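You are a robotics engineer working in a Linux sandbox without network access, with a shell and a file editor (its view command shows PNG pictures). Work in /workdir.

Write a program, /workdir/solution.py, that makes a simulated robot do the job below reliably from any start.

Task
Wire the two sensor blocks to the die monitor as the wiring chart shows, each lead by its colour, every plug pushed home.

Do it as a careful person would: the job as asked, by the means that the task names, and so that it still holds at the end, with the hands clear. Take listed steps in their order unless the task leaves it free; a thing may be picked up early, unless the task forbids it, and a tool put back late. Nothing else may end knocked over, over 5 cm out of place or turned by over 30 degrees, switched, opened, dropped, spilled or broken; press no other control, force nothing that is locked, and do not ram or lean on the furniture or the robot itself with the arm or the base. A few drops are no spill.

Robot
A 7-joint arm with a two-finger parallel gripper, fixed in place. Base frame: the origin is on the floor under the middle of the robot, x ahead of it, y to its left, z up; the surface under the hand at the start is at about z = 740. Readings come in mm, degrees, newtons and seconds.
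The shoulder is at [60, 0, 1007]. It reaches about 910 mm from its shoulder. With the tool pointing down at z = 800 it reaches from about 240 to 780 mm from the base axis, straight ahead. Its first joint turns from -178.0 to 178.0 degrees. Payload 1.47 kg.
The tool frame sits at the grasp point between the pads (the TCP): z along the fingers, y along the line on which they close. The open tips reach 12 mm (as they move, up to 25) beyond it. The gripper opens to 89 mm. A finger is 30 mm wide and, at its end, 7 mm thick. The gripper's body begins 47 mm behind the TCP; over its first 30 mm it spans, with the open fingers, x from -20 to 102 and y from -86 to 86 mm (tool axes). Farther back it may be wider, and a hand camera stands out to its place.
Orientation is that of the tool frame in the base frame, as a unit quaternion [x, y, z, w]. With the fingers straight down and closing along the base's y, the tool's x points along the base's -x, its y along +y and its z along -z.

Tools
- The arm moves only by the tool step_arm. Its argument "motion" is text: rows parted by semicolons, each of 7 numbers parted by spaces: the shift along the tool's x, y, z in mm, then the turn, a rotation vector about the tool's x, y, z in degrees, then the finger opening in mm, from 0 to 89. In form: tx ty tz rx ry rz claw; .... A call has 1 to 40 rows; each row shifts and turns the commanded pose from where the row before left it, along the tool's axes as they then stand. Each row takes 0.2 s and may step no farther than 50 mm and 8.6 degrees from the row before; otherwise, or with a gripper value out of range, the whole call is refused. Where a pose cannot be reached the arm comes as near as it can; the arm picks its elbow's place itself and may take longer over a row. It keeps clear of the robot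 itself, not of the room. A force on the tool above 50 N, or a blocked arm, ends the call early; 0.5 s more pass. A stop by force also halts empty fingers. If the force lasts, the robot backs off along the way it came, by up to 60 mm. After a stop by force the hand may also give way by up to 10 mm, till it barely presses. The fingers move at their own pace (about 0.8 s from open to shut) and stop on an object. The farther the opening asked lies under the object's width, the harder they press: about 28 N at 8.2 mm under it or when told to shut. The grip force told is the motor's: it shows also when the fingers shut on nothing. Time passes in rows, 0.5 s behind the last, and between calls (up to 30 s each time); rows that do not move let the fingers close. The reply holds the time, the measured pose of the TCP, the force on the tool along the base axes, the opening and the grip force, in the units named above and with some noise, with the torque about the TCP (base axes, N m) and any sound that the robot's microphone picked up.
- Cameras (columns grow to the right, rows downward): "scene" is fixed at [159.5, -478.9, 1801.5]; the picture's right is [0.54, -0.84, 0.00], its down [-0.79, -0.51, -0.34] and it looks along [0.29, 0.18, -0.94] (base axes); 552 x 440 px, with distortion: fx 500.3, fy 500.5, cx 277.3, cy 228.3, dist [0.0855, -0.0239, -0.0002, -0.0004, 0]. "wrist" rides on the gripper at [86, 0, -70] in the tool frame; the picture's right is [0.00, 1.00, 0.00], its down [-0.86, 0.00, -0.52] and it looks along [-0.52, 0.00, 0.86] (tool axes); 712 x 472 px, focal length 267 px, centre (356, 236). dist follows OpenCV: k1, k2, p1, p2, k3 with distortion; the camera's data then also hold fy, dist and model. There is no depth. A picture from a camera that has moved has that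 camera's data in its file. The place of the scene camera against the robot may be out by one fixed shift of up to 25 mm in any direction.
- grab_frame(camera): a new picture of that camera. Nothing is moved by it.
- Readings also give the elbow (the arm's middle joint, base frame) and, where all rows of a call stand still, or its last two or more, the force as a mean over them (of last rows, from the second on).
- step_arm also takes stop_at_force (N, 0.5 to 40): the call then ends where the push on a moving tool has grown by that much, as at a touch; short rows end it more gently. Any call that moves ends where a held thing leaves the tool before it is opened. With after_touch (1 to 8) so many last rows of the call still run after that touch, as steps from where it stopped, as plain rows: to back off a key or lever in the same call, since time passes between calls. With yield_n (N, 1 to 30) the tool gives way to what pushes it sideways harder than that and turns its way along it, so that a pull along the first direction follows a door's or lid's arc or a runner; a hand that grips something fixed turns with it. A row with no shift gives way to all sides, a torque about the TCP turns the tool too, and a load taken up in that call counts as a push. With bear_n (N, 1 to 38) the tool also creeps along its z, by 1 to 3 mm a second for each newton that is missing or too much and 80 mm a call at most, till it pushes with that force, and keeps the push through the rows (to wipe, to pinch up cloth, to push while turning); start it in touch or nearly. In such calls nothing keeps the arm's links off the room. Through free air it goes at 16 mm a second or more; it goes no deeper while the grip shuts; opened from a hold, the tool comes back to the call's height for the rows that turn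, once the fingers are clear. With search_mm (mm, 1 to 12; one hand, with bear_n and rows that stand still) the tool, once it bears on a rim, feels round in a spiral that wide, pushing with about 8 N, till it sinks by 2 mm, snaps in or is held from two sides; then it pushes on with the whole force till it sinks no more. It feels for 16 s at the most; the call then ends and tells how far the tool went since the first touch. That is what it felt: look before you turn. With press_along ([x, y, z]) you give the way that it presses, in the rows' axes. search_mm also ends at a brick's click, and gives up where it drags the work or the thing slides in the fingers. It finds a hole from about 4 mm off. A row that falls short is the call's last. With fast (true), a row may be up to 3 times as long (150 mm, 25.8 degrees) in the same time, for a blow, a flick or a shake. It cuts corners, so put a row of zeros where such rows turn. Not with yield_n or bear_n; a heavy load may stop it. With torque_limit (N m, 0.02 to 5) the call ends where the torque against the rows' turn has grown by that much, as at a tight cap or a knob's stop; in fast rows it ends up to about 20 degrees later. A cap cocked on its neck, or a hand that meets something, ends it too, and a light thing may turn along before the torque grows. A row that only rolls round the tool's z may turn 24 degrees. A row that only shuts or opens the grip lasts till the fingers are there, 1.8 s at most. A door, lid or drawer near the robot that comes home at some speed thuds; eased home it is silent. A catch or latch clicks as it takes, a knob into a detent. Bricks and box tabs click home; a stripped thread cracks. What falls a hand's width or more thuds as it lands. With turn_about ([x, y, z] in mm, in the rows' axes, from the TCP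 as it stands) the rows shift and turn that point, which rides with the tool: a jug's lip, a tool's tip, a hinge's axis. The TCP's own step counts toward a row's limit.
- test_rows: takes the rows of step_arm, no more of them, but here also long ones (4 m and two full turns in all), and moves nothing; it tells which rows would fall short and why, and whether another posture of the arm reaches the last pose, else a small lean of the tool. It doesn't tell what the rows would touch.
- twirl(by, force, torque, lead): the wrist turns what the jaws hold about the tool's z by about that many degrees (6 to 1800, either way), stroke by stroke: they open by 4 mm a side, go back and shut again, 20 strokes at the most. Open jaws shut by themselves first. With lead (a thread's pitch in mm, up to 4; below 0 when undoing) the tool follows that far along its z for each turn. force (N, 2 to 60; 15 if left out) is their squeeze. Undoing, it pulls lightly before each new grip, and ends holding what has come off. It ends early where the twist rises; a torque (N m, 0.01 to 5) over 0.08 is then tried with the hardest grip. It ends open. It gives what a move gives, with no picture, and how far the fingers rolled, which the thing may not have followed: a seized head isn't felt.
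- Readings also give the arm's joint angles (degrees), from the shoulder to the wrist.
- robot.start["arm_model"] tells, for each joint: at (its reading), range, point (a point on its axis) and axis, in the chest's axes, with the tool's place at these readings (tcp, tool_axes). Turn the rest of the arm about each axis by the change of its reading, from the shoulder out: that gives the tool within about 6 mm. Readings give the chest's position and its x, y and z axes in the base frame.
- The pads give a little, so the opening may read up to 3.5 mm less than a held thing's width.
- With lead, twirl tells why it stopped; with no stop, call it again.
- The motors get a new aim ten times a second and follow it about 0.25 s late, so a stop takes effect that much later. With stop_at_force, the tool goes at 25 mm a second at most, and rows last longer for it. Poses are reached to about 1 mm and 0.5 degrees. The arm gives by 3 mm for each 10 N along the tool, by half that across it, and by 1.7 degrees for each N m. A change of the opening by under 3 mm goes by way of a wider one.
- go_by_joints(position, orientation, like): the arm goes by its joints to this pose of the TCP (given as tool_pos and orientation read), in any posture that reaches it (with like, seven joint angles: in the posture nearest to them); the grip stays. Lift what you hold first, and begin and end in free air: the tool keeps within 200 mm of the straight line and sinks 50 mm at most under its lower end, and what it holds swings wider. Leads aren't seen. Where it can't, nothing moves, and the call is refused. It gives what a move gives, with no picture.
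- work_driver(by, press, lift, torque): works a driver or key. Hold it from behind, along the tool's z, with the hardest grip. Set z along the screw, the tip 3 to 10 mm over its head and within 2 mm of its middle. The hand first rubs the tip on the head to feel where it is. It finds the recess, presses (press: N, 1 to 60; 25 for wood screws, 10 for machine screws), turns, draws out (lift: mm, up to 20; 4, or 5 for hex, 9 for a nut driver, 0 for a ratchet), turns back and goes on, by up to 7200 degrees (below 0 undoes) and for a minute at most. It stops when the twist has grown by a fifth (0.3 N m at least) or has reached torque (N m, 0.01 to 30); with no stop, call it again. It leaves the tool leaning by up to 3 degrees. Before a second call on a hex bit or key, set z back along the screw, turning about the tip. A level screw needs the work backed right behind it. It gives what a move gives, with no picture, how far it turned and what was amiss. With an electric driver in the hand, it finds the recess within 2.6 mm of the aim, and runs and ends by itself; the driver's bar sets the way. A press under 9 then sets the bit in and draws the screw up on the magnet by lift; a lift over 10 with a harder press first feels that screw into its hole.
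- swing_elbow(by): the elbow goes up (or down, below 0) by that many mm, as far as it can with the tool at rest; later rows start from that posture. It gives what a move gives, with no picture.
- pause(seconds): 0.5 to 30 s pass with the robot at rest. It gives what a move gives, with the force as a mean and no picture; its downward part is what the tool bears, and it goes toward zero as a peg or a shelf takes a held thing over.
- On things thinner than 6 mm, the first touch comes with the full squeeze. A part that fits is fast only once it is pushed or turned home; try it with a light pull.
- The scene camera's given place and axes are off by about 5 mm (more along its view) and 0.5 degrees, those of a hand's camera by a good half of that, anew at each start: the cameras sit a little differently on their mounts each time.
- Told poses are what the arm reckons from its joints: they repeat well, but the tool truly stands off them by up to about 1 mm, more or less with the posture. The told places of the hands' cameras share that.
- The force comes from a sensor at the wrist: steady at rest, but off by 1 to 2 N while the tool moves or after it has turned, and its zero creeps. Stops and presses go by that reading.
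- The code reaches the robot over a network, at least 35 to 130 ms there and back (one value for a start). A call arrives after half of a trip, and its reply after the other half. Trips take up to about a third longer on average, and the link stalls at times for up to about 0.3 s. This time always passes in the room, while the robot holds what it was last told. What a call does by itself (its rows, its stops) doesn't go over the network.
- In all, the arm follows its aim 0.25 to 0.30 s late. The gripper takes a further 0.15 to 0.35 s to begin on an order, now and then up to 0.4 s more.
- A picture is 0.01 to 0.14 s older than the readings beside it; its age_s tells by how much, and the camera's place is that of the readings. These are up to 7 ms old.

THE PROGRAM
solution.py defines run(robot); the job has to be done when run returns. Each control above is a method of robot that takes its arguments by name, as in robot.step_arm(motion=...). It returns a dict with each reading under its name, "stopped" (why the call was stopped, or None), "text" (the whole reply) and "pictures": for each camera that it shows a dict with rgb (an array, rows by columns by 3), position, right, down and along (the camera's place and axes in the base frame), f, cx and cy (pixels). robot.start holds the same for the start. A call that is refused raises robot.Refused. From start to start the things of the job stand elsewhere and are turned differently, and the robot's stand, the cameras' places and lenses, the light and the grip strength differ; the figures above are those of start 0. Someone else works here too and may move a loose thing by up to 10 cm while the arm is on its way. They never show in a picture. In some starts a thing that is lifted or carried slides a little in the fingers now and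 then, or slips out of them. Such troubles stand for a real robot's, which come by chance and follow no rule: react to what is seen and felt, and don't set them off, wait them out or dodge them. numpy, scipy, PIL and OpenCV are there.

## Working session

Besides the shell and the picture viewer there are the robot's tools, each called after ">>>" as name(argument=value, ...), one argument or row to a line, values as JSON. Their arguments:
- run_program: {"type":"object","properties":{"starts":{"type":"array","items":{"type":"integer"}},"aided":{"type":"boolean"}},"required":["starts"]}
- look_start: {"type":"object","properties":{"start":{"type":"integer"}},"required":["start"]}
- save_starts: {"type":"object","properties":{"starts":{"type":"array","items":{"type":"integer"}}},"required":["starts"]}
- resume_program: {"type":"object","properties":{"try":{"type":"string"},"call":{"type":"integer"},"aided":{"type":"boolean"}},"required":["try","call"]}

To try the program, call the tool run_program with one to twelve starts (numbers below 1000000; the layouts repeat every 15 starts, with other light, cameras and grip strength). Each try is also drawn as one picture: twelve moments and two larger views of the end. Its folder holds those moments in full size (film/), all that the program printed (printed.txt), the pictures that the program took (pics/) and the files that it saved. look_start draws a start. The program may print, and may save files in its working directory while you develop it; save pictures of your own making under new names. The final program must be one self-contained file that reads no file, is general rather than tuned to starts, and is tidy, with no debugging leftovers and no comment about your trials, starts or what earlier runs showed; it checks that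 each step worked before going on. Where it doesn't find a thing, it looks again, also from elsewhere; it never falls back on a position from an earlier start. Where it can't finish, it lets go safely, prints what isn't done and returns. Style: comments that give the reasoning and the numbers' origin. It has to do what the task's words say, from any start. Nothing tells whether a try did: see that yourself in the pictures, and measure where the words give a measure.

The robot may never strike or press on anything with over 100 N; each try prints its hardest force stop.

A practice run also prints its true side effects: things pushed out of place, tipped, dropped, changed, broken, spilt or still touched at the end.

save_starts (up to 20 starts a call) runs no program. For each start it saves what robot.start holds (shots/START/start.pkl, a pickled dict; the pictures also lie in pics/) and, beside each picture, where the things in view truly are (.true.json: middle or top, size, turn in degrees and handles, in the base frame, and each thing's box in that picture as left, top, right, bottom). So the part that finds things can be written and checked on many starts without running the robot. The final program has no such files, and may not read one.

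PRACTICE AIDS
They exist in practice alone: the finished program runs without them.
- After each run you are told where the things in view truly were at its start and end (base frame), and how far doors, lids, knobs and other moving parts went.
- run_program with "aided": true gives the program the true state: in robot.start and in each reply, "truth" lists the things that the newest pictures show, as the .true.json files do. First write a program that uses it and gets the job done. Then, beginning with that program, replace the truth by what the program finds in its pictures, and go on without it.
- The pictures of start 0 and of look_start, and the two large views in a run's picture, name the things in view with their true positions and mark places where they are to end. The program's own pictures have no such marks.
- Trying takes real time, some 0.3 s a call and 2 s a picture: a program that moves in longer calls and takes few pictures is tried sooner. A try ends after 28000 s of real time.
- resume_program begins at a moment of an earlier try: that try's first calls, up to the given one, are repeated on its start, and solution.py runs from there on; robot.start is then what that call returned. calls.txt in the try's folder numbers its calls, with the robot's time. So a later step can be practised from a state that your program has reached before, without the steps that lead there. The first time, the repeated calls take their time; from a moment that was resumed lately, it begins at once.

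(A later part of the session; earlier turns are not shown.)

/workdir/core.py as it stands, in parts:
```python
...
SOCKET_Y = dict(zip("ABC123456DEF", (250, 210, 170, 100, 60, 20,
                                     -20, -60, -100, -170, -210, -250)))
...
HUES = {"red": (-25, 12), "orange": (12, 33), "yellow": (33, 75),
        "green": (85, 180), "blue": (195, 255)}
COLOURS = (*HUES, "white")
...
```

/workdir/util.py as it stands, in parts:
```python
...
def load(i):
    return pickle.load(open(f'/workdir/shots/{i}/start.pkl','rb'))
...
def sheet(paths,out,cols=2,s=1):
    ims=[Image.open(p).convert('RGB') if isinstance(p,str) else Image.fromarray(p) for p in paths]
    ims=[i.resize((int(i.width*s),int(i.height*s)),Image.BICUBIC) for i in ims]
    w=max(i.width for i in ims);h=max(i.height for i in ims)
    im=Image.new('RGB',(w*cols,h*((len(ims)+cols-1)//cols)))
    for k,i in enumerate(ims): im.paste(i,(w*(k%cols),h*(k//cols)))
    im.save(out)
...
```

```bash
cd /workdir && python -c "
from util import *
import glob
ps=sorted(glob.glob('runs/006_start0/pics/0*_wrist.png'))[1:]
sheet(ps,'v/s.png',cols=2)
"; for k in 1 2 3 4 9; do cat runs/006_start$k/printed.txt; done
```

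```text
scene 0.7163160003930471 537.0 325.0 45.5 2.8310439586639404
wrist 0.7337234696845879 542.0 327.0 45.0
[543.10252566 327.85208493 739.74015909] 44.94880832197558 [ 9.64778678e-05 -6.22196629e-02 -2.52285453e-01 -2.16414249e-03
 -3.35490744e-02  8.24502782e-03] 12
[-39.1   0.8 230.4   0.3  74.9  -0.3] [139.1, -41.3, -106.2, 150.8, -4.0, -52.2, -40.1]
[541.7  327.22 739.35] 45.22 [ 0.17  0.54 -0.49 -0.15 -0.04 -0.25] 17
[-1.399e+02  1.712e+02  1.213e+02 -1.000e-01  4.220e+01  4.000e-01] [162.0, -8.2, -93.4, 161.2, 44.7, -31.3, -27.9]
[535.84 329.18 737.02] 45.11 [-5.75  2.42  0.21 -0.51  0.08 -0.15] 25
[-1.408e+02 -1.705e+02  1.199e+02 -1.000e-01  4.210e+01  2.000e-01] [110.1, -32.1, -102.3, 145.2, 16.9, -4.1, -65.3]
[535.46 328.7  737.18] 45.04 [-5.56  2.47 -0.09 -0.58  0.08 -0.1 ] 33
[-104.7  -59.4  140.    70.    -0.4    0.2] [148.3, -20.7, -118.6, 118.8, -23.2, 53.5, -72.6]
[540.69 327.35 738.95] 45.05 [-0.41  0.31 -0.72 -0.31 -0.04 -0.13] 33
[-1.054e+02  6.040e+01  1.398e+02 -7.010e+01  1.000e-01  1.000e-01] [155.1, -14.6, -113.7, 124.7, -17.4, 50.5, 77.0]
[540.79 327.49 739.58] 45.04 [-0.4   0.17 -1.09 -0.27 -0.05 -0.14] 42
scene 0.661470666500013 553.0 416.0 45.0 3.0975470542907715
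wrist 0.6883266004231142 537.0 402.0 45.0
[537.90917684 399.97864697 741.19770949] 45.16338436522803 [ 4.44139204e-04  2.82964524e-01  1.16258527e+00 -9.10105344e-03
  1.75443452e-01 -4.14501300e-02] 12
[-4.020e+01  4.000e-01  2.299e+02 -2.000e-01  7.490e+01  1.000e-01] [82.3, 32.5, -55.7, 140.1, -21.1, -63.5, 33.1]
[540.22 400.95 740.08] 44.98 [ 0.21 -1.9   2.8  -0.03  0.2   0.13] 18
[-141.   169.4  119.4    0.    42.1    0. ] [126.8, 16.3, -63.9, 153.0, 3.6, -19.8, 20.3]
[544.4  399.55 740.95] 45.08 [ 3.72 -3.33  2.89  0.13  0.24  0.05] 26
[-1.392e+02 -1.700e+02  1.210e+02  4.000e-01  4.190e+01 -1.000e-01] [39.8, 29.6, -44.8, 123.9, -83.1, -45.8, 57.3]
[544.5  399.5  740.94] 45.09 [ 3.81 -3.27  2.92  0.14  0.25  0.05] 34
[-1.035e+02 -6.020e+01  1.401e+02  6.990e+01 -1.000e-01 -1.000e-01] [52.2, 58.5, -51.2, 58.1, -137.7, -79.8, 74.9]
[541.2  399.82 740.56] 45.08 [ 1.09 -1.33  2.73  0.08  0.28  0.06] 38
[-106.1   31.3  139.7  -38.3    0.2    0.3] [75.5, 75.4, -90.4, 73.0, -103.5, -94.4, 175.2]
[541.11 399.79 740.67] 45.08 [ 0.98 -1.26  2.62  0.09  0.29  0.07] 37
scene 0.7343213455760705 558.0 227.0 45.0 3.183499574661255
wrist 0.723282680455826 579.0 224.0 44.5
[579.56324399 223.19663821 739.88540721] 44.73484437005983 [ 0.00026712 -0.02718914 -0.1111225   0.04448795  0.11437223 -0.02740536] 12
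[-3.93e+01 -1.00e-01  2.30e+02  2.00e-01  7.52e+01  1.00e-01] [110.4, -63.2, -92.9, 153.1, 0.3, -34.9, -67.2]
[576.75 223.77 740.64] 45.07 [-0.95  1.26 -1.6  -0.09  0.06 -0.36] 18
[-1.406e+02  1.708e+02  1.204e+02 -2.000e-01  4.190e+01  1.000e-01] [111.4, -25.0, -61.8, 171.7, 42.6, -31.5, -48.2]
[575.95 223.64 740.45] 45.0 [-1.4   1.62 -1.67 -0.15  0.09 -0.3 ] 26
[-139.4 -170.6  120.7    0.2   42.2   -0.2] [104.7, -33.3, -108.9, 134.3, 22.9, 10.3, -81.3]
[575.18 223.62 740.45] 44.99 [-2.01  1.89 -1.65 -0.22  0.14 -0.29] 35
[-1.042e+02 -5.930e+01  1.402e+02  6.990e+01  1.000e-01  1.000e-01] [137.5, -19.7, -121.1, 118.0, -20.9, 53.5, -87.2]
[575.27 223.35 740.66] 44.98 [-1.95  1.9  -1.8  -0.21  0.17 -0.28] 39
[-105.1   59.5  140.6  -70.1   -0.     0. ] [147.7, -2.6, -121.9, 130.4, -2.9, 48.3, 52.9]
[575.22 223.34 740.66] 44.99 [-2.01  1.96 -1.82 -0.21  0.18 -0.29] 43
scene 0.7342832654945796 425.0 434.0 45.0 1.672670602798462
wrist 0.7091629704811725 437.0 436.0 45.0
[436.97345464 434.64205608 741.3036078 ] 45.26580238615486 [ 0.00209977  0.31297066  1.26353371 -0.03121643  0.12159757 -0.02984414] 12
[-4.080e+01  2.000e-01  2.286e+02  2.000e-01  7.470e+01 -2.000e-01] [88.6, 17.9, -38.0, 152.6, 4.0, -60.6, 10.1]
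[437.69 434.48 740.2 ] 44.93 [-0.24 -0.25  2.32 -0.1   0.19  0.3 ] 17
[-139.1  170.5  120.2   -0.3   42.2    0. ] [127.0, 17.3, -34.2, 139.7, 84.2, -22.4, -37.6]
[434.94 432.88 739.99] 45.01 [-1.19  0.43  1.22 -0.46  0.18  0.23] 25
[-1.392e+02 -1.698e+02  1.204e+02  1.000e-01  4.190e+01 -0.000e+00] [69.4, 13.6, -63.3, 151.6, -66.5, -37.8, 39.1]
[440.44 423.61 738.16] 45.02 [ 9.32  2.24  1.59 -0.78  0.13  0.21] 33
[-104.8  -60.1  139.8   69.9   -0.2    0. ] [75.9, 44.9, -57.5, 88.9, -140.4, -68.5, 76.1]
[440.45 423.64 738.09] 45.02 [ 9.29  2.19  1.62 -0.79  0.13  0.21] 33
[-106.4   32.9  139.4  -38.8    0.     0.3] [96.4, 76.9, -95.7, 93.8, -103.2, -94.7, 175.3]
[440.46 423.62 738.08] 45.02 [ 9.32  2.2   1.62 -0.79  0.13  0.21] 33
scene 0.44306621291222603 584.0 385.0 45.0 1.719750165939331
wrist 0.666154283777643 577.0 364.0 45.0
[575.62832276 361.31913931 742.52225525] 44.86877105027325 [ 0.01375458  0.57680421  2.44216359 -0.05926417 -0.05199351  0.01310395] 12
[-3.980e+01  3.000e-01  2.308e+02  2.000e-01  7.490e+01 -3.000e-01] [148.1, -43.4, -110.0, 141.8, -0.3, -49.6, -42.2]
[578.57 362.27 741.53] 44.57 [ 0.43 -1.3   4.32  0.06 -0.05  0.28] 18
[-139.7  170.1  120.2   -0.4   42.1   -0. ] [175.4, -31.7, -103.1, 144.7, 63.6, -44.8, -59.9]
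[586.66 358.53 744.25] 44.75 [ 8.43 -4.09  3.46  0.37 -0.05  0.14] 26
[-1.389e+02 -1.707e+02  1.195e+02  2.000e-01  4.210e+01 -1.000e-01] [131.4, -29.0, -115.6, 132.2, 38.9, -0.4, -79.5]
[586.73 364.76 741.97] 44.97 [ 4.36 -7.25  5.88  0.32 -0.14 -0.07] 32
[-104.9  -59.5  140.3   70.     0.3    0. ] [160.5, -32.1, -125.5, 103.1, -29.5, 60.4, -68.9]
[586.83 364.82 741.95] 44.97 [ 4.39 -7.37  5.91  0.32 -0.14 -0.07] 32
[-1.049e+02  6.050e+01  1.407e+02 -6.990e+01  1.000e-01 -1.000e-01] [165.3, -30.5, -118.2, 109.1, -31.4, 59.6, 85.6]
[586.85 364.75 741.96] 44.97 [ 4.45 -7.33  5.9   0.32 -0.14 -0.07] 32
```

View /workdir/v/s.png

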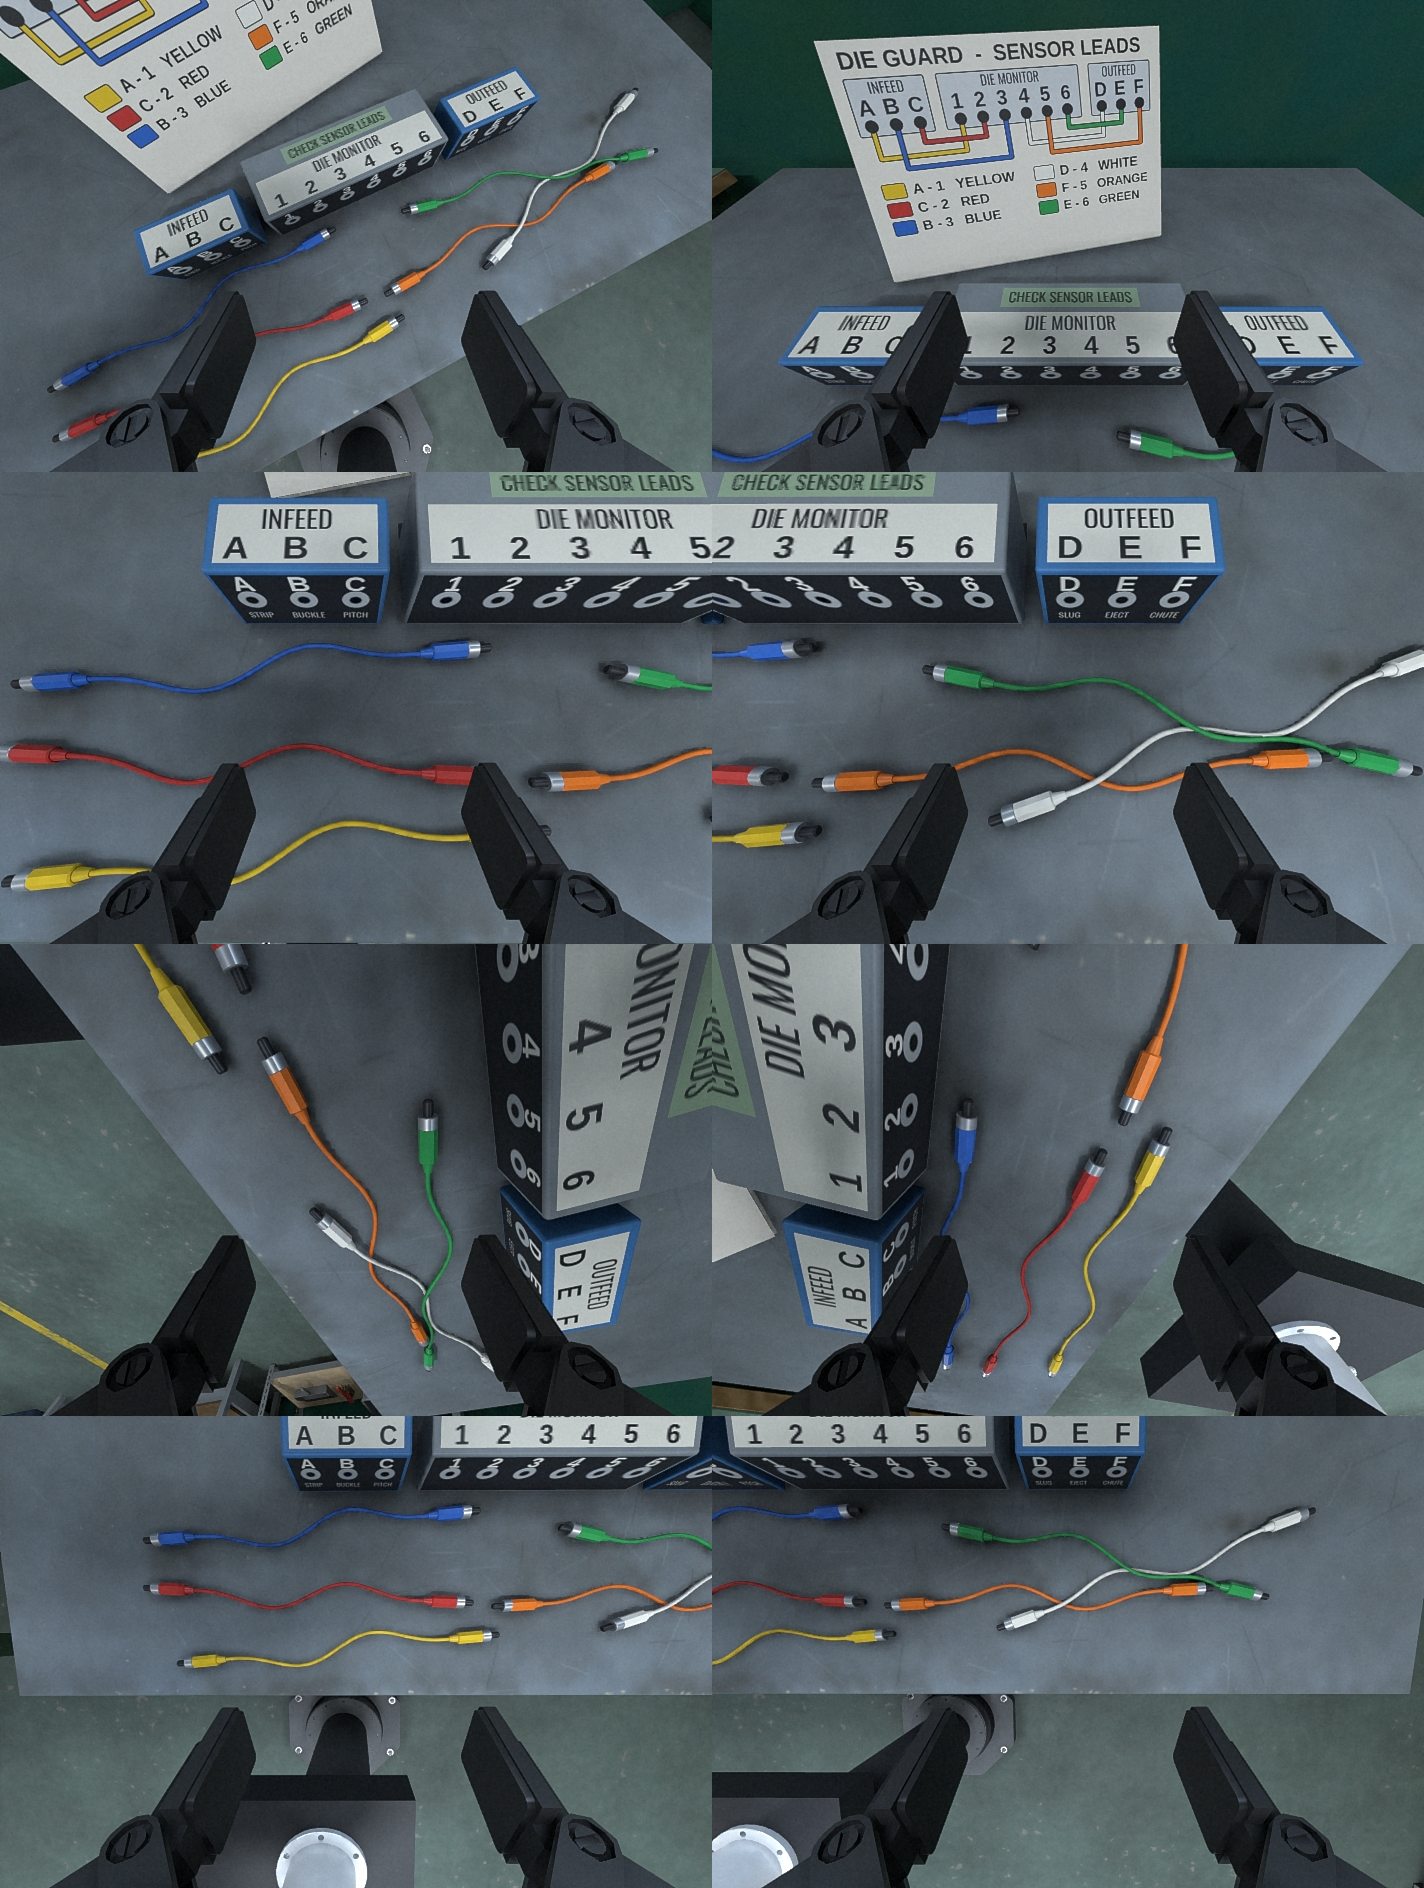

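```bash
cd /workdir && python -c "
from util import *
s=load(0)
np.set_printoptions(suppress=True,precision=3,linewidth=150)
for k,v in s['arm_model'].items(): print(k); print(np.array(v) if not isinstance(v,(str,dict)) else v)
print([k for k in s])
for i in range(15):
    s=load(i); print(i,s['tool_pos'],s['joint angles'],s['chest position'],s['elbow'])
"; cat runs/006_start2/calls.txt | cut -c1-200
```

```text
at
[  54.68  -18.25  -38.18  124.44  -11.85   70.52 -158.09]
range
[[-175.  175.]
 [-116.  118.]
 [-175.  175.]
 [  -3.  181.]
 [-175.  175.]
 [ -95.  178.]
 [-175.  175.]]
point
[[ 60.    0.    0. ]
 [ 60.    0.    0. ]
 [  6.9 -74.9 278.3]
 [ 56.1 -61.7 291.2]
 [385.   53.6 248.3]
 [385.   53.6 248.3]
 [455.4  82.  151.3]]
axis
[[ 0.     0.     1.   ]
 [-0.816  0.578  0.   ]
 [-0.181 -0.256  0.95 ]
 [-0.302  0.933  0.194]
 [ 0.874  0.352 -0.334]
 [-0.374  0.928  0.   ]
 [-0.001 -0.    -1.   ]]
slides
[False False False False False False False]
tcp
[455.4  82.    1.5]
tool_axes
[[-1.    -0.001  0.001]
 [-0.001  1.    -0.   ]
 [-0.001 -0.    -1.   ]]
['stopped', 'text', 'time', 'tool_pos', 'orientation', 'force', 'moment', 'opening', 'gripper_force', 'joint angles', 'elbow', 'chest position', 'chest axes', 'pictures', 'arm_model']
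0 [455.4, 82.3, 1008.5] [54.7, -18.3, -38.2, 124.4, -11.9, 70.5, -158.1] [-0.1, -0.1, 1007.0] [56.0, -62.0, 1298.1]
1 [140.3, 420.6, 1035.0] [78.3, -9.9, 0.8, 116.4, 0.1, 73.4, -100.9] [0.1, -0.1, 1007.1] [59.9, 2.0, 1305.1]
2 [95.6, 515.3, 1011.3] [85.9, 7.6, 0.2, 100.4, 0.0, 72.0, -94.0] [0.1, 0.2, 1006.9] [65.9, 91.0, 1290.0]
3 [485.7, -107.2, 1055.7] [-54.8, -10.1, 37.2, 110.9, 6.2, 77.3, 160.6] [0.1, 0.1, 1007.1] [79.9, 27.1, 1302.8]
4 [186.8, 392.0, 1043.6] [71.8, -13.0, 0.3, 118.0, 0.0, 75.0, -107.9] [-0.1, 0.0, 1007.0] [54.7, -14.1, 1304.0]
5 [409.1, 342.9, 1080.3] [42.8, 2.1, 1.7, 95.8, -0.1, 82.0, -135.4] [-0.1, -0.2, 1007.0] [104.9, 43.9, 1298.1]
6 [518.4, 26.8, 1019.8] [95.9, -32.1, -76.1, 110.4, -31.6, 79.9, -151.7] [-0.3, 0.1, 1006.8] [126.0, -139.1, 1262.0]
7 [392.0, -15.8, 1058.8] [81.5, -62.1, -48.3, 124.6, -42.5, 102.5, -137.6] [0.1, -0.1, 1007.0] [63.0, -246.0, 1175.1]
8 [391.2, 15.2, 1082.9] [85.0, -58.1, -46.5, 121.0, -39.2, 103.2, -134.6] [-0.1, 0.1, 1007.0] [77.9, -232.1, 1193.1]
9 [406.8, 317.5, 1086.0] [42.2, -1.6, 0.2, 99.2, 0.1, 82.4, -137.5] [-0.1, -0.0, 1007.0] [92.9, 30.0, 1301.1]
10 [322.1, 307.9, 1048.2] [47.9, -14.7, 1.5, 118.9, 0.4, 75.6, -130.8] [-0.0, 0.0, 1007.0] [43.1, -17.0, 1303.9]
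11 [387.9, 341.8, 1107.0] [46.0, -0.4, 0.2, 94.4, 0.0, 86.0, -133.8] [-0.1, 0.0, 1006.8] [94.8, 36.9, 1300.1]
12 [383.2, 259.6, 1081.9] [42.2, -12.5, -3.0, 111.2, -0.7, 81.2, -140.6] [-0.2, 0.1, 1007.0] [53.0, -9.9, 1304.0]
13 [364.2, 163.5, 1098.9] [64.3, -29.3, -26.4, 119.3, -12.6, 87.4, -138.6] [0.4, 0.1, 1006.8] [37.1, -103.0, 1284.9]
14 [205.8, 481.0, 1030.4] [72.6, 4.6, 0.6, 101.0, -0.1, 74.3, -106.9] [0.0, 0.0, 1007.1] [81.9, 72.2, 1294.9]
1 3.7 s go_by_joints
2 3.7 s grab_frame
3 7.7 s step_arm
4 7.8 s grab_frame
5 9.8 s step_arm
6 9.9 s grab_frame
7 12.4 s step_arm
8 12.5 s grab_frame
9 16.3 s step_arm
10 16.3 s grab_frame
11 20.1 s step_arm
12 20.2 s grab_frame
13 22.4 s step_arm
14 22.4 s grab_frame
15 25.1 s step_arm
16 25.1 s grab_frame
```

```bash
cd /workdir && python -c "
from util import *
import glob
ps=[]
for k in (1,2,3,4,9):
    d=pickle.load(open(f'runs/006_start{k}/survey.pkl','rb'))
    ps+=[d['pics'][1]['rgb'],d['over'][0][0]['rgb'],d['over'][1][0]['rgb']]
sheet(ps,'v/s.png',cols=3,s=0.85)
print(d['over'][0][1])
"
```

```text
[{'name': 'yellow sensor lead', 'centre': [279.0, 365.0, 743.0], 'corners': [[187.0, 476.0, 747.0], [372.0, 254.0, 747.0], [372.0, 254.0, 747.0], [187.0, 476.0, 747.0]], 'top_z': 747.0}, {'name': 'yellow plug', 'centre': [165.0, 502.0, 747.0], 'size': [15.0, 15.0, 52.0], 'yaw': 40.0, 'tilt': 91, 'foot_top_z': [739.0, 755.0]}, {'name': 'yellow plug', 'centre': [394.0, 228.0, 747.0], 'size': [15.0, 15.0, 52.0], 'yaw': -140.0, 'tilt': 91, 'foot_top_z': [739.0, 756.0]}, {'name': 'red sensor lead', 'centre': [347.0, 550.0, 743.0], 'corners': [[241.0, 649.0, 747.0], [452.0, 450.0, 747.0], [452.0, 450.0, 747.0], [241.0, 649.0, 747.0]], 'top_z': 747.0}, {'name': 'red plug', 'centre': [217.0, 673.0, 747.0], 'size': [15.0, 15.0, 52.0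], 'yaw': 47.0, 'tilt': 91, 'foot_top_z': [739.0, 755.0]}, {'name': 'red plug', 'centre': [477.0, 427.0, 747.0], 'size': [15.0, 15.0, 52.0], 'yaw': -133.0, 'tilt': 91, 'foot_top_z': [739.0, 756.0]}, {'name': 'blue sensor lead', 'centre': [350.0, 447.0, 743.0], 'corners': [[252.0, 553.0, 747.0], [449.0, 340.0, 747.0], [449.0, 340.0, 747.0], [252.0, 553.0, 747.0]], 'top_z': 747.0}, {'name': 'blue plug', 'centre': [229.0, 578.0, 747.0], 'size': [15.0, 15.0, 52.0], 'yaw': 43.0, 'tilt': 91, 'foot_top_z': [739.0, 755.0]}, {'name': 'blue plug', 'centre': [472.0, 315.0, 747.0], 'size': [15.0, 15.0, 52.0], 'yaw': -137.0, 'tilt': 91, 'foot_top_z': [739.0, 756.0]}, {'name': 'white sensor lead', 'centre': [619.0, 43.0, 743.0], 'corners': [[724.0, -57.0, 747.0], [724.0, -57.0, 747.0], [514.0, 143.0, 747.0], [514.0, 143.0, 747.0]], 'top_z': 747.0}, {'name': 'white plug', 'centre': [489.0, 166.0, 747.0], 'size': [15.0, 15.0, 52.0], 'yaw': 46.0, 'tilt': 91, 'foot_top_z': [739.0, 756.0]}, {'name': 'white plug', 'centre': [748.0, -80.0, 747.0], 'size': [15.0, 15.0, 52.0], 'yaw': -134.0, 'tilt': 91, 'foot_top_z': [739.0, 755.0]}, {'name': 'orange sensor lead', 'centre': [684.0, 150.0, 745.0], 'corners': [[555.0, 219.0, 747.0], [815.0, 89.0, 747.0], [815.0, 89.0, 747.0], [555.0, 219.0, 747.0]], 'top_z': 747.0}, {'name': 'orange plug', 'centre': [526.0, 237.0, 747.0], 'size': [15.0, 15.0, 52.0], 'yaw': 57.0, 'tilt': 90, 'foot_top_z': [739.0, 756.0]}, {'name': 'orange plug', 'centre': [846.0, 74.0, 747.0], 'size': [15.0, 15.0, 52.0], 'yaw': -115.0, 'tilt': 90, 'foot_top_z': [739.0, 756.0]}, {'name': 'green sensor lead', 'centre': [690.0, 142.0, 743.0], 'corners': [[764.0, 25.0, 747.0], [764.0, 25.0, 747.0], [622.0, 264.0, 747.0], [622.0, 264.0, 747.0]], 'top_z': 747.0}]
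```

View /workdir/v/s.png

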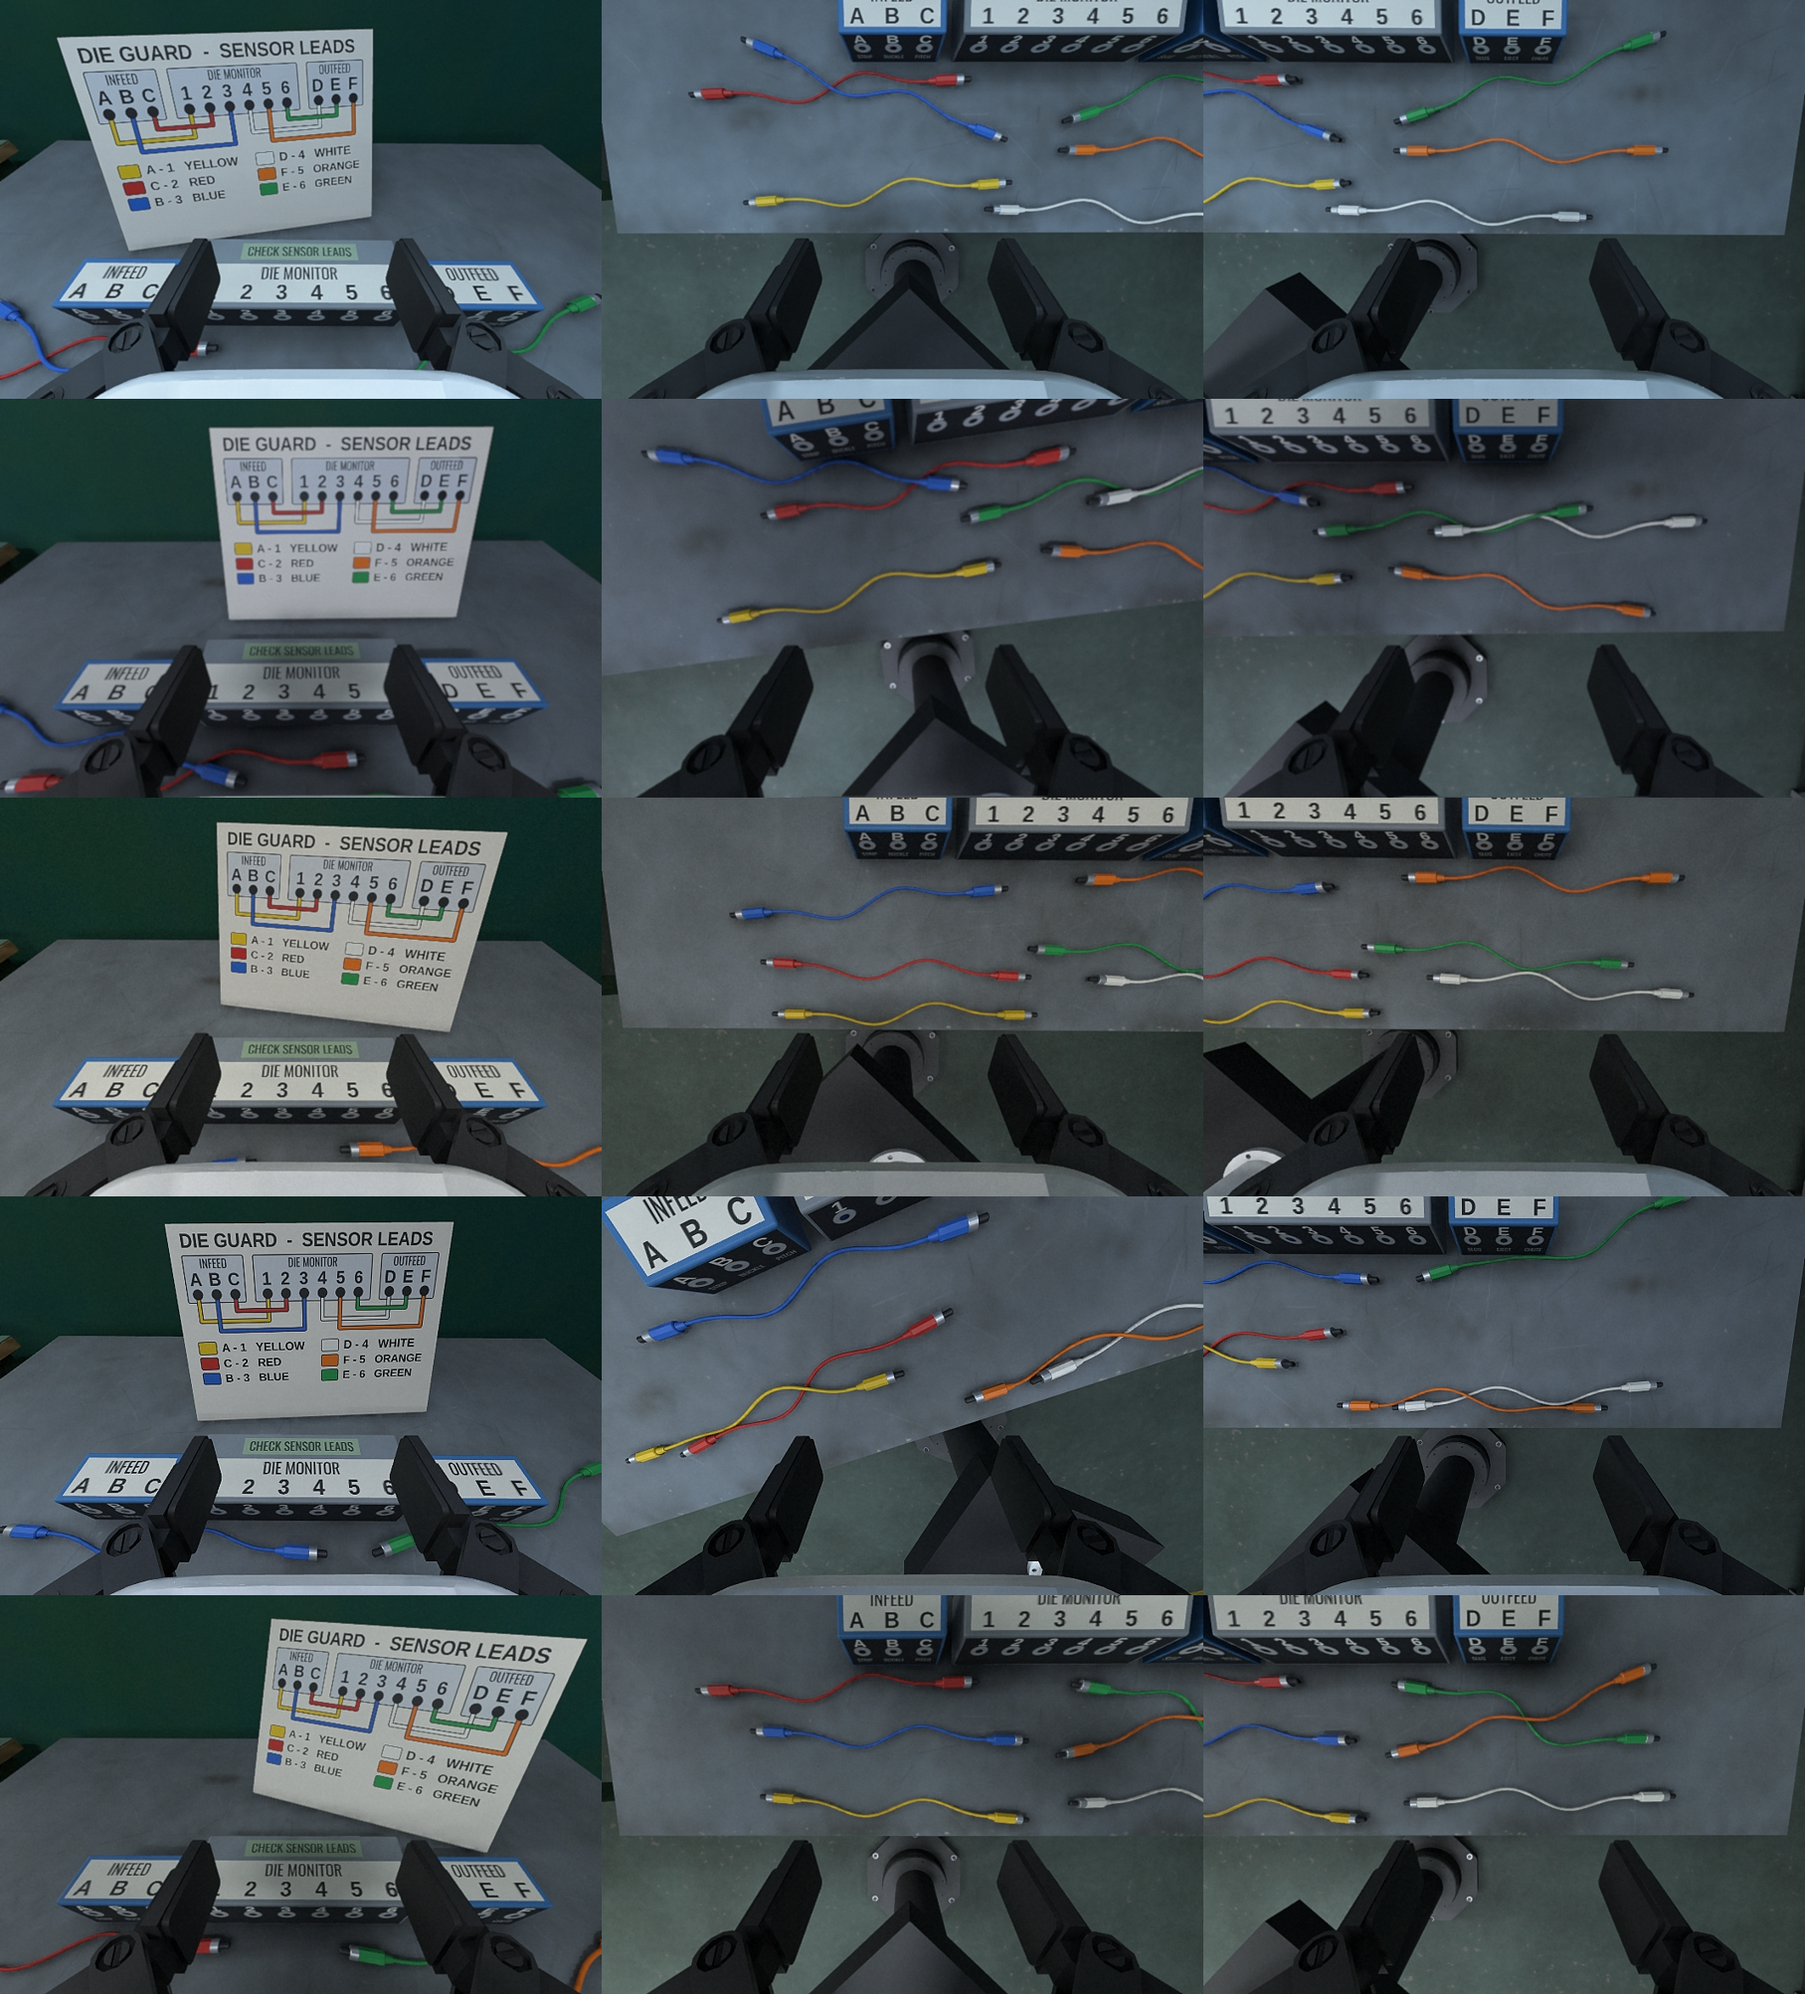

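```bash
cd /workdir && python -c "
from util import *
ims=[]
for k,box in ((9,(300,20,700,220)),(3,(230,20,630,220)),(0,(90,20,490,220))):
    d=pickle.load(open(f'runs/006_start{k}/survey.pkl','rb'))
    im=Image.fromarray(d['pics'][1]['rgb']).crop(box); ims.append(np.array(im.resize((1200,600),Image.BICUBIC)))
sheet(ims,'v/s.png',cols=1)
"
```

```text
(no output)
```

View /workdir/v/s.png

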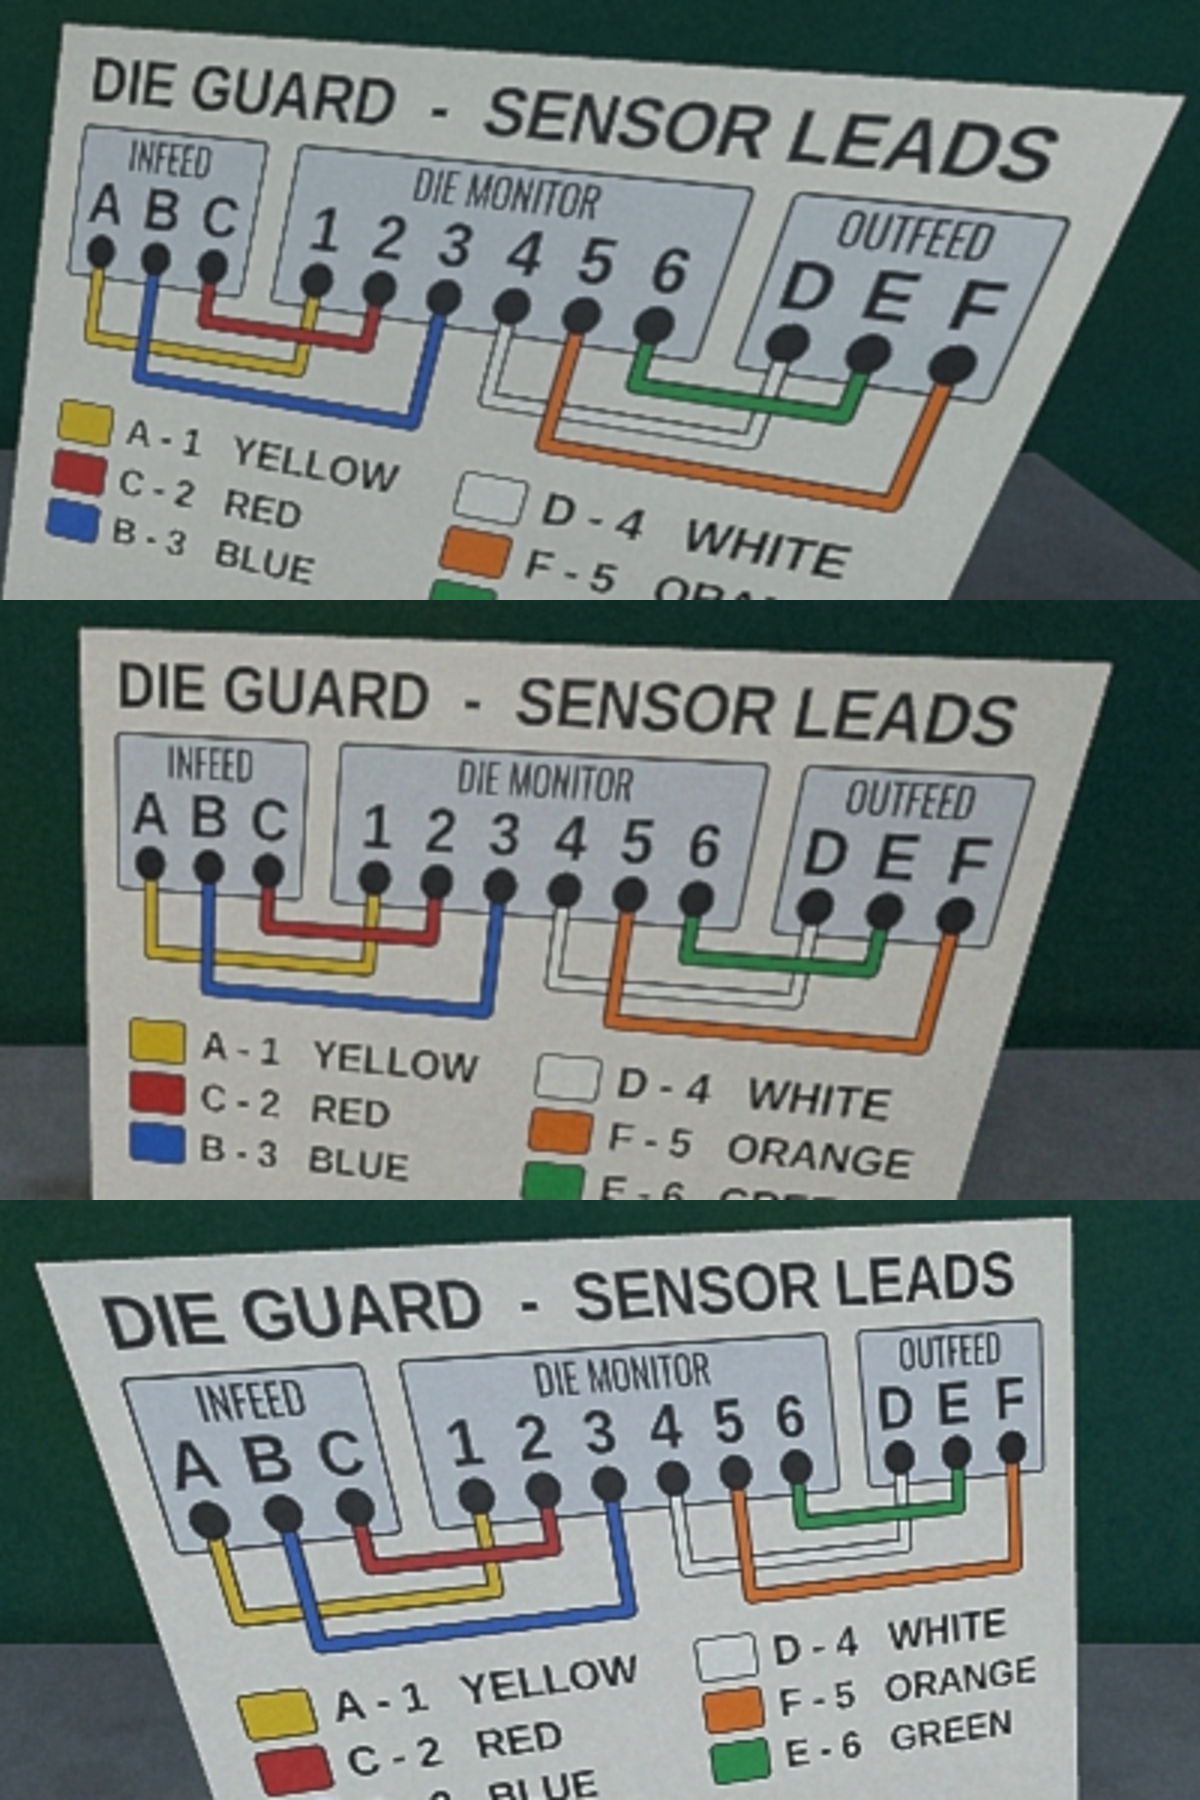

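```bash
cd /workdir && cat > src/40_chart.py <<'EOF'
# ================================================================ colours and the chart
def ramp(value, low, high):
    return np.clip((value - low) / (high - low), 0.0, 1.0)


def colour_layers(ratio):
    """How much each pixel has of each lead's hue, from 0 to 1.  `ratio` is the picture
    divided by a grey thing in it, which takes out the camera's cast and brightness."""
    hue, saturation, value = cv2.split(cv2.cvtColor(ratio.astype(np.float32), cv2.COLOR_RGB2HSV))
    strength = ramp(saturation, 0.25, 0.5) * ramp(value, 0.3, 0.5)
    return {colour: strength * ((hue - low) % 360 < high - low) for colour, (low, high) in HUES.items()}


def read_chart(rgb):
    """{socket: colour} from a picture of the chart, or None.  The chart draws the
    sockets as twelve black dots in a row, in the boxes' order, and each lead as a
    line that leaves its two dots downward."""
    value = cv2.GaussianBlur(rgb, (0, 0), 0.6).max(2)
    paper = cv2.morphologyEx(value, cv2.MORPH_CLOSE, np.ones((27, 27), np.uint8))
    depth = ndimage.distance_transform_edt(value < 0.5 * paper)
    cores, count = ndimage.label((depth > 2.5) & (depth > ndimage.maximum_filter(depth, 11) - 1))
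    if not 12 <= count <= 250:
        return None
    index = np.arange(1, count + 1)
    dots = np.array(ndimage.center_of_mass(depth, cores, index))[:, ::-1]
    radii = np.array(ndimage.maximum(depth, cores, index))
    for a, b in itertools.permutations(dots, 2):
        if b[0] - a[0] < 100:
            continue
        along = (b - a) / np.linalg.norm(b - a)
        down = np.array([-along[1], along[0]])
        place = (dots - a) @ along
        row = np.flatnonzero((np.abs((dots - a) @ down) < 2.5) & (place > -1) & (place < (b - a) @ along + 1))
        if len(row) != 12:
            continue
        row = row[np.argsort(place[row])]
        # The sheet's white is read between the boxes, in the gaps after C and after 6.
        gaps = np.round((dots[row[[2, 8]]] + dots[row[[3, 9]]]) / 2).astype(int)
        layers = colour_layers(rgb / np.maximum(cv2.blur(rgb, (3, 3))[gaps[:, 1], gaps[:, 0]].mean(0), 1))
        u, v = np.meshgrid(np.linspace(-1, 1, 13), np.linspace(1.2, 2.0, 6))
        wiring = {}
        for name, k in zip(SOCKET_Y, row):
            stub = dots[k] + radii[k] * (u[..., None] * along + v[..., None] * down)
            share = {colour: ndimage.map_coordinates(layer, stub.T[::-1], order=1).mean()
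                     for colour, layer in layers.items()}
            colour = max(share, key=share.get)
            wiring[name] = colour if share[colour] > 0.1 else "white"
        # Each lead has to run from the monitor to a block.
        if all(sorted(wiring[name] for name in ends) == sorted(COLOURS) for ends in ("123456", "ABCDEF")):
            return wiring
    return None


EOF
cat src/*.py > core.py; python - <<'EOF'
import pickle,time,glob
from core import *
from util import loadpic
for k in (0,1,2,3,4,9):
    d=pickle.load(open(f'runs/006_start{k}/survey.pkl','rb'))
    for i,p in enumerate(d['pics'][:3]):
        t=time.time(); w=read_chart(p['rgb']); print(k,i,w and ''.join(c[0] for c in w.values()),round(time.time()-t,2),end=' | ')
    # degrade
    p=d['pics'][1]['rgb']
    for s,n,g in ((1.0,6,0.6),(1.4,8,1.5),(0.01,12,0.45)):
        q=np.clip(cv2.GaussianBlur(p.astype(float),(0,0),s)*g+np.random.randn(*p.shape)*n,0,255).astype(np.uint8)
        w=read_chart(q); print(w and ''.join(c[0] for c in w.values()),end=' ')
    print()
EOF
```

```text
0 0 None 4.28 | 0 1 ybryrbwogwgo 0.07 | 0 2 None 4.15 | ybryrbwogwgo ybryrbwogwgo None 
1 0 None 2.34 | 1 1 ybryrbwogwgo 0.07 | 1 2 None 4.2 | ybryrbwogwgo ybryrbwogwgo None 
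2 0 None 0.43 | 2 1 ybryrbwogwgo 0.07 | 2 2 None 2.17 | ybryrbwogwgo None None 
3 0 None 1.65 | 3 1 ybryrbwogwgo 0.07 | 3 2 None 3.93 | ybryrbwogwgo ybryrbwogwgo None 
4 0 None 2.16 | 4 1 ybryrbwogwgo 0.13 | 4 2 None 4.58 | ybryrbwogwgo ybryrbwogwgo None 
9 0 None 2.13 | 9 1 ybryrbwogwgo 0.07 | 9 2 None 2.34 | ybryrbwogwgo ybryrbwogwgo None 
```

```bash
cd /workdir && cat > stat.py <<'EOF'
from util import *
from core import *
rows=pickle.load(open('rows.pkl','rb'))
print(type(rows), list(rows.items())[:2] if isinstance(rows,dict) else rows[:2])
import glob
print(glob.glob('shots/1/*'), glob.glob('shots/1/pics/*'))
EOF
mv stat.py st1.py; python st1.py
```

```text
<class 'dict'> [(0, (0.6612355118601237, 560.0, -240.0, np.float64(0.0))), (1, (0.6824323059763893, 536.0, 324.0, np.float64(46.0)))]
['shots/1/start.pkl', 'shots/1/pics'] ['shots/1/pics/000_wrist.true.json', 'shots/1/pics/000_scene.png', 'shots/1/pics/000_wrist.json', 'shots/1/pics/000_scene.json', 'shots/1/pics/000_scene.true.json', 'shots/1/pics/000_wrist.png']
```

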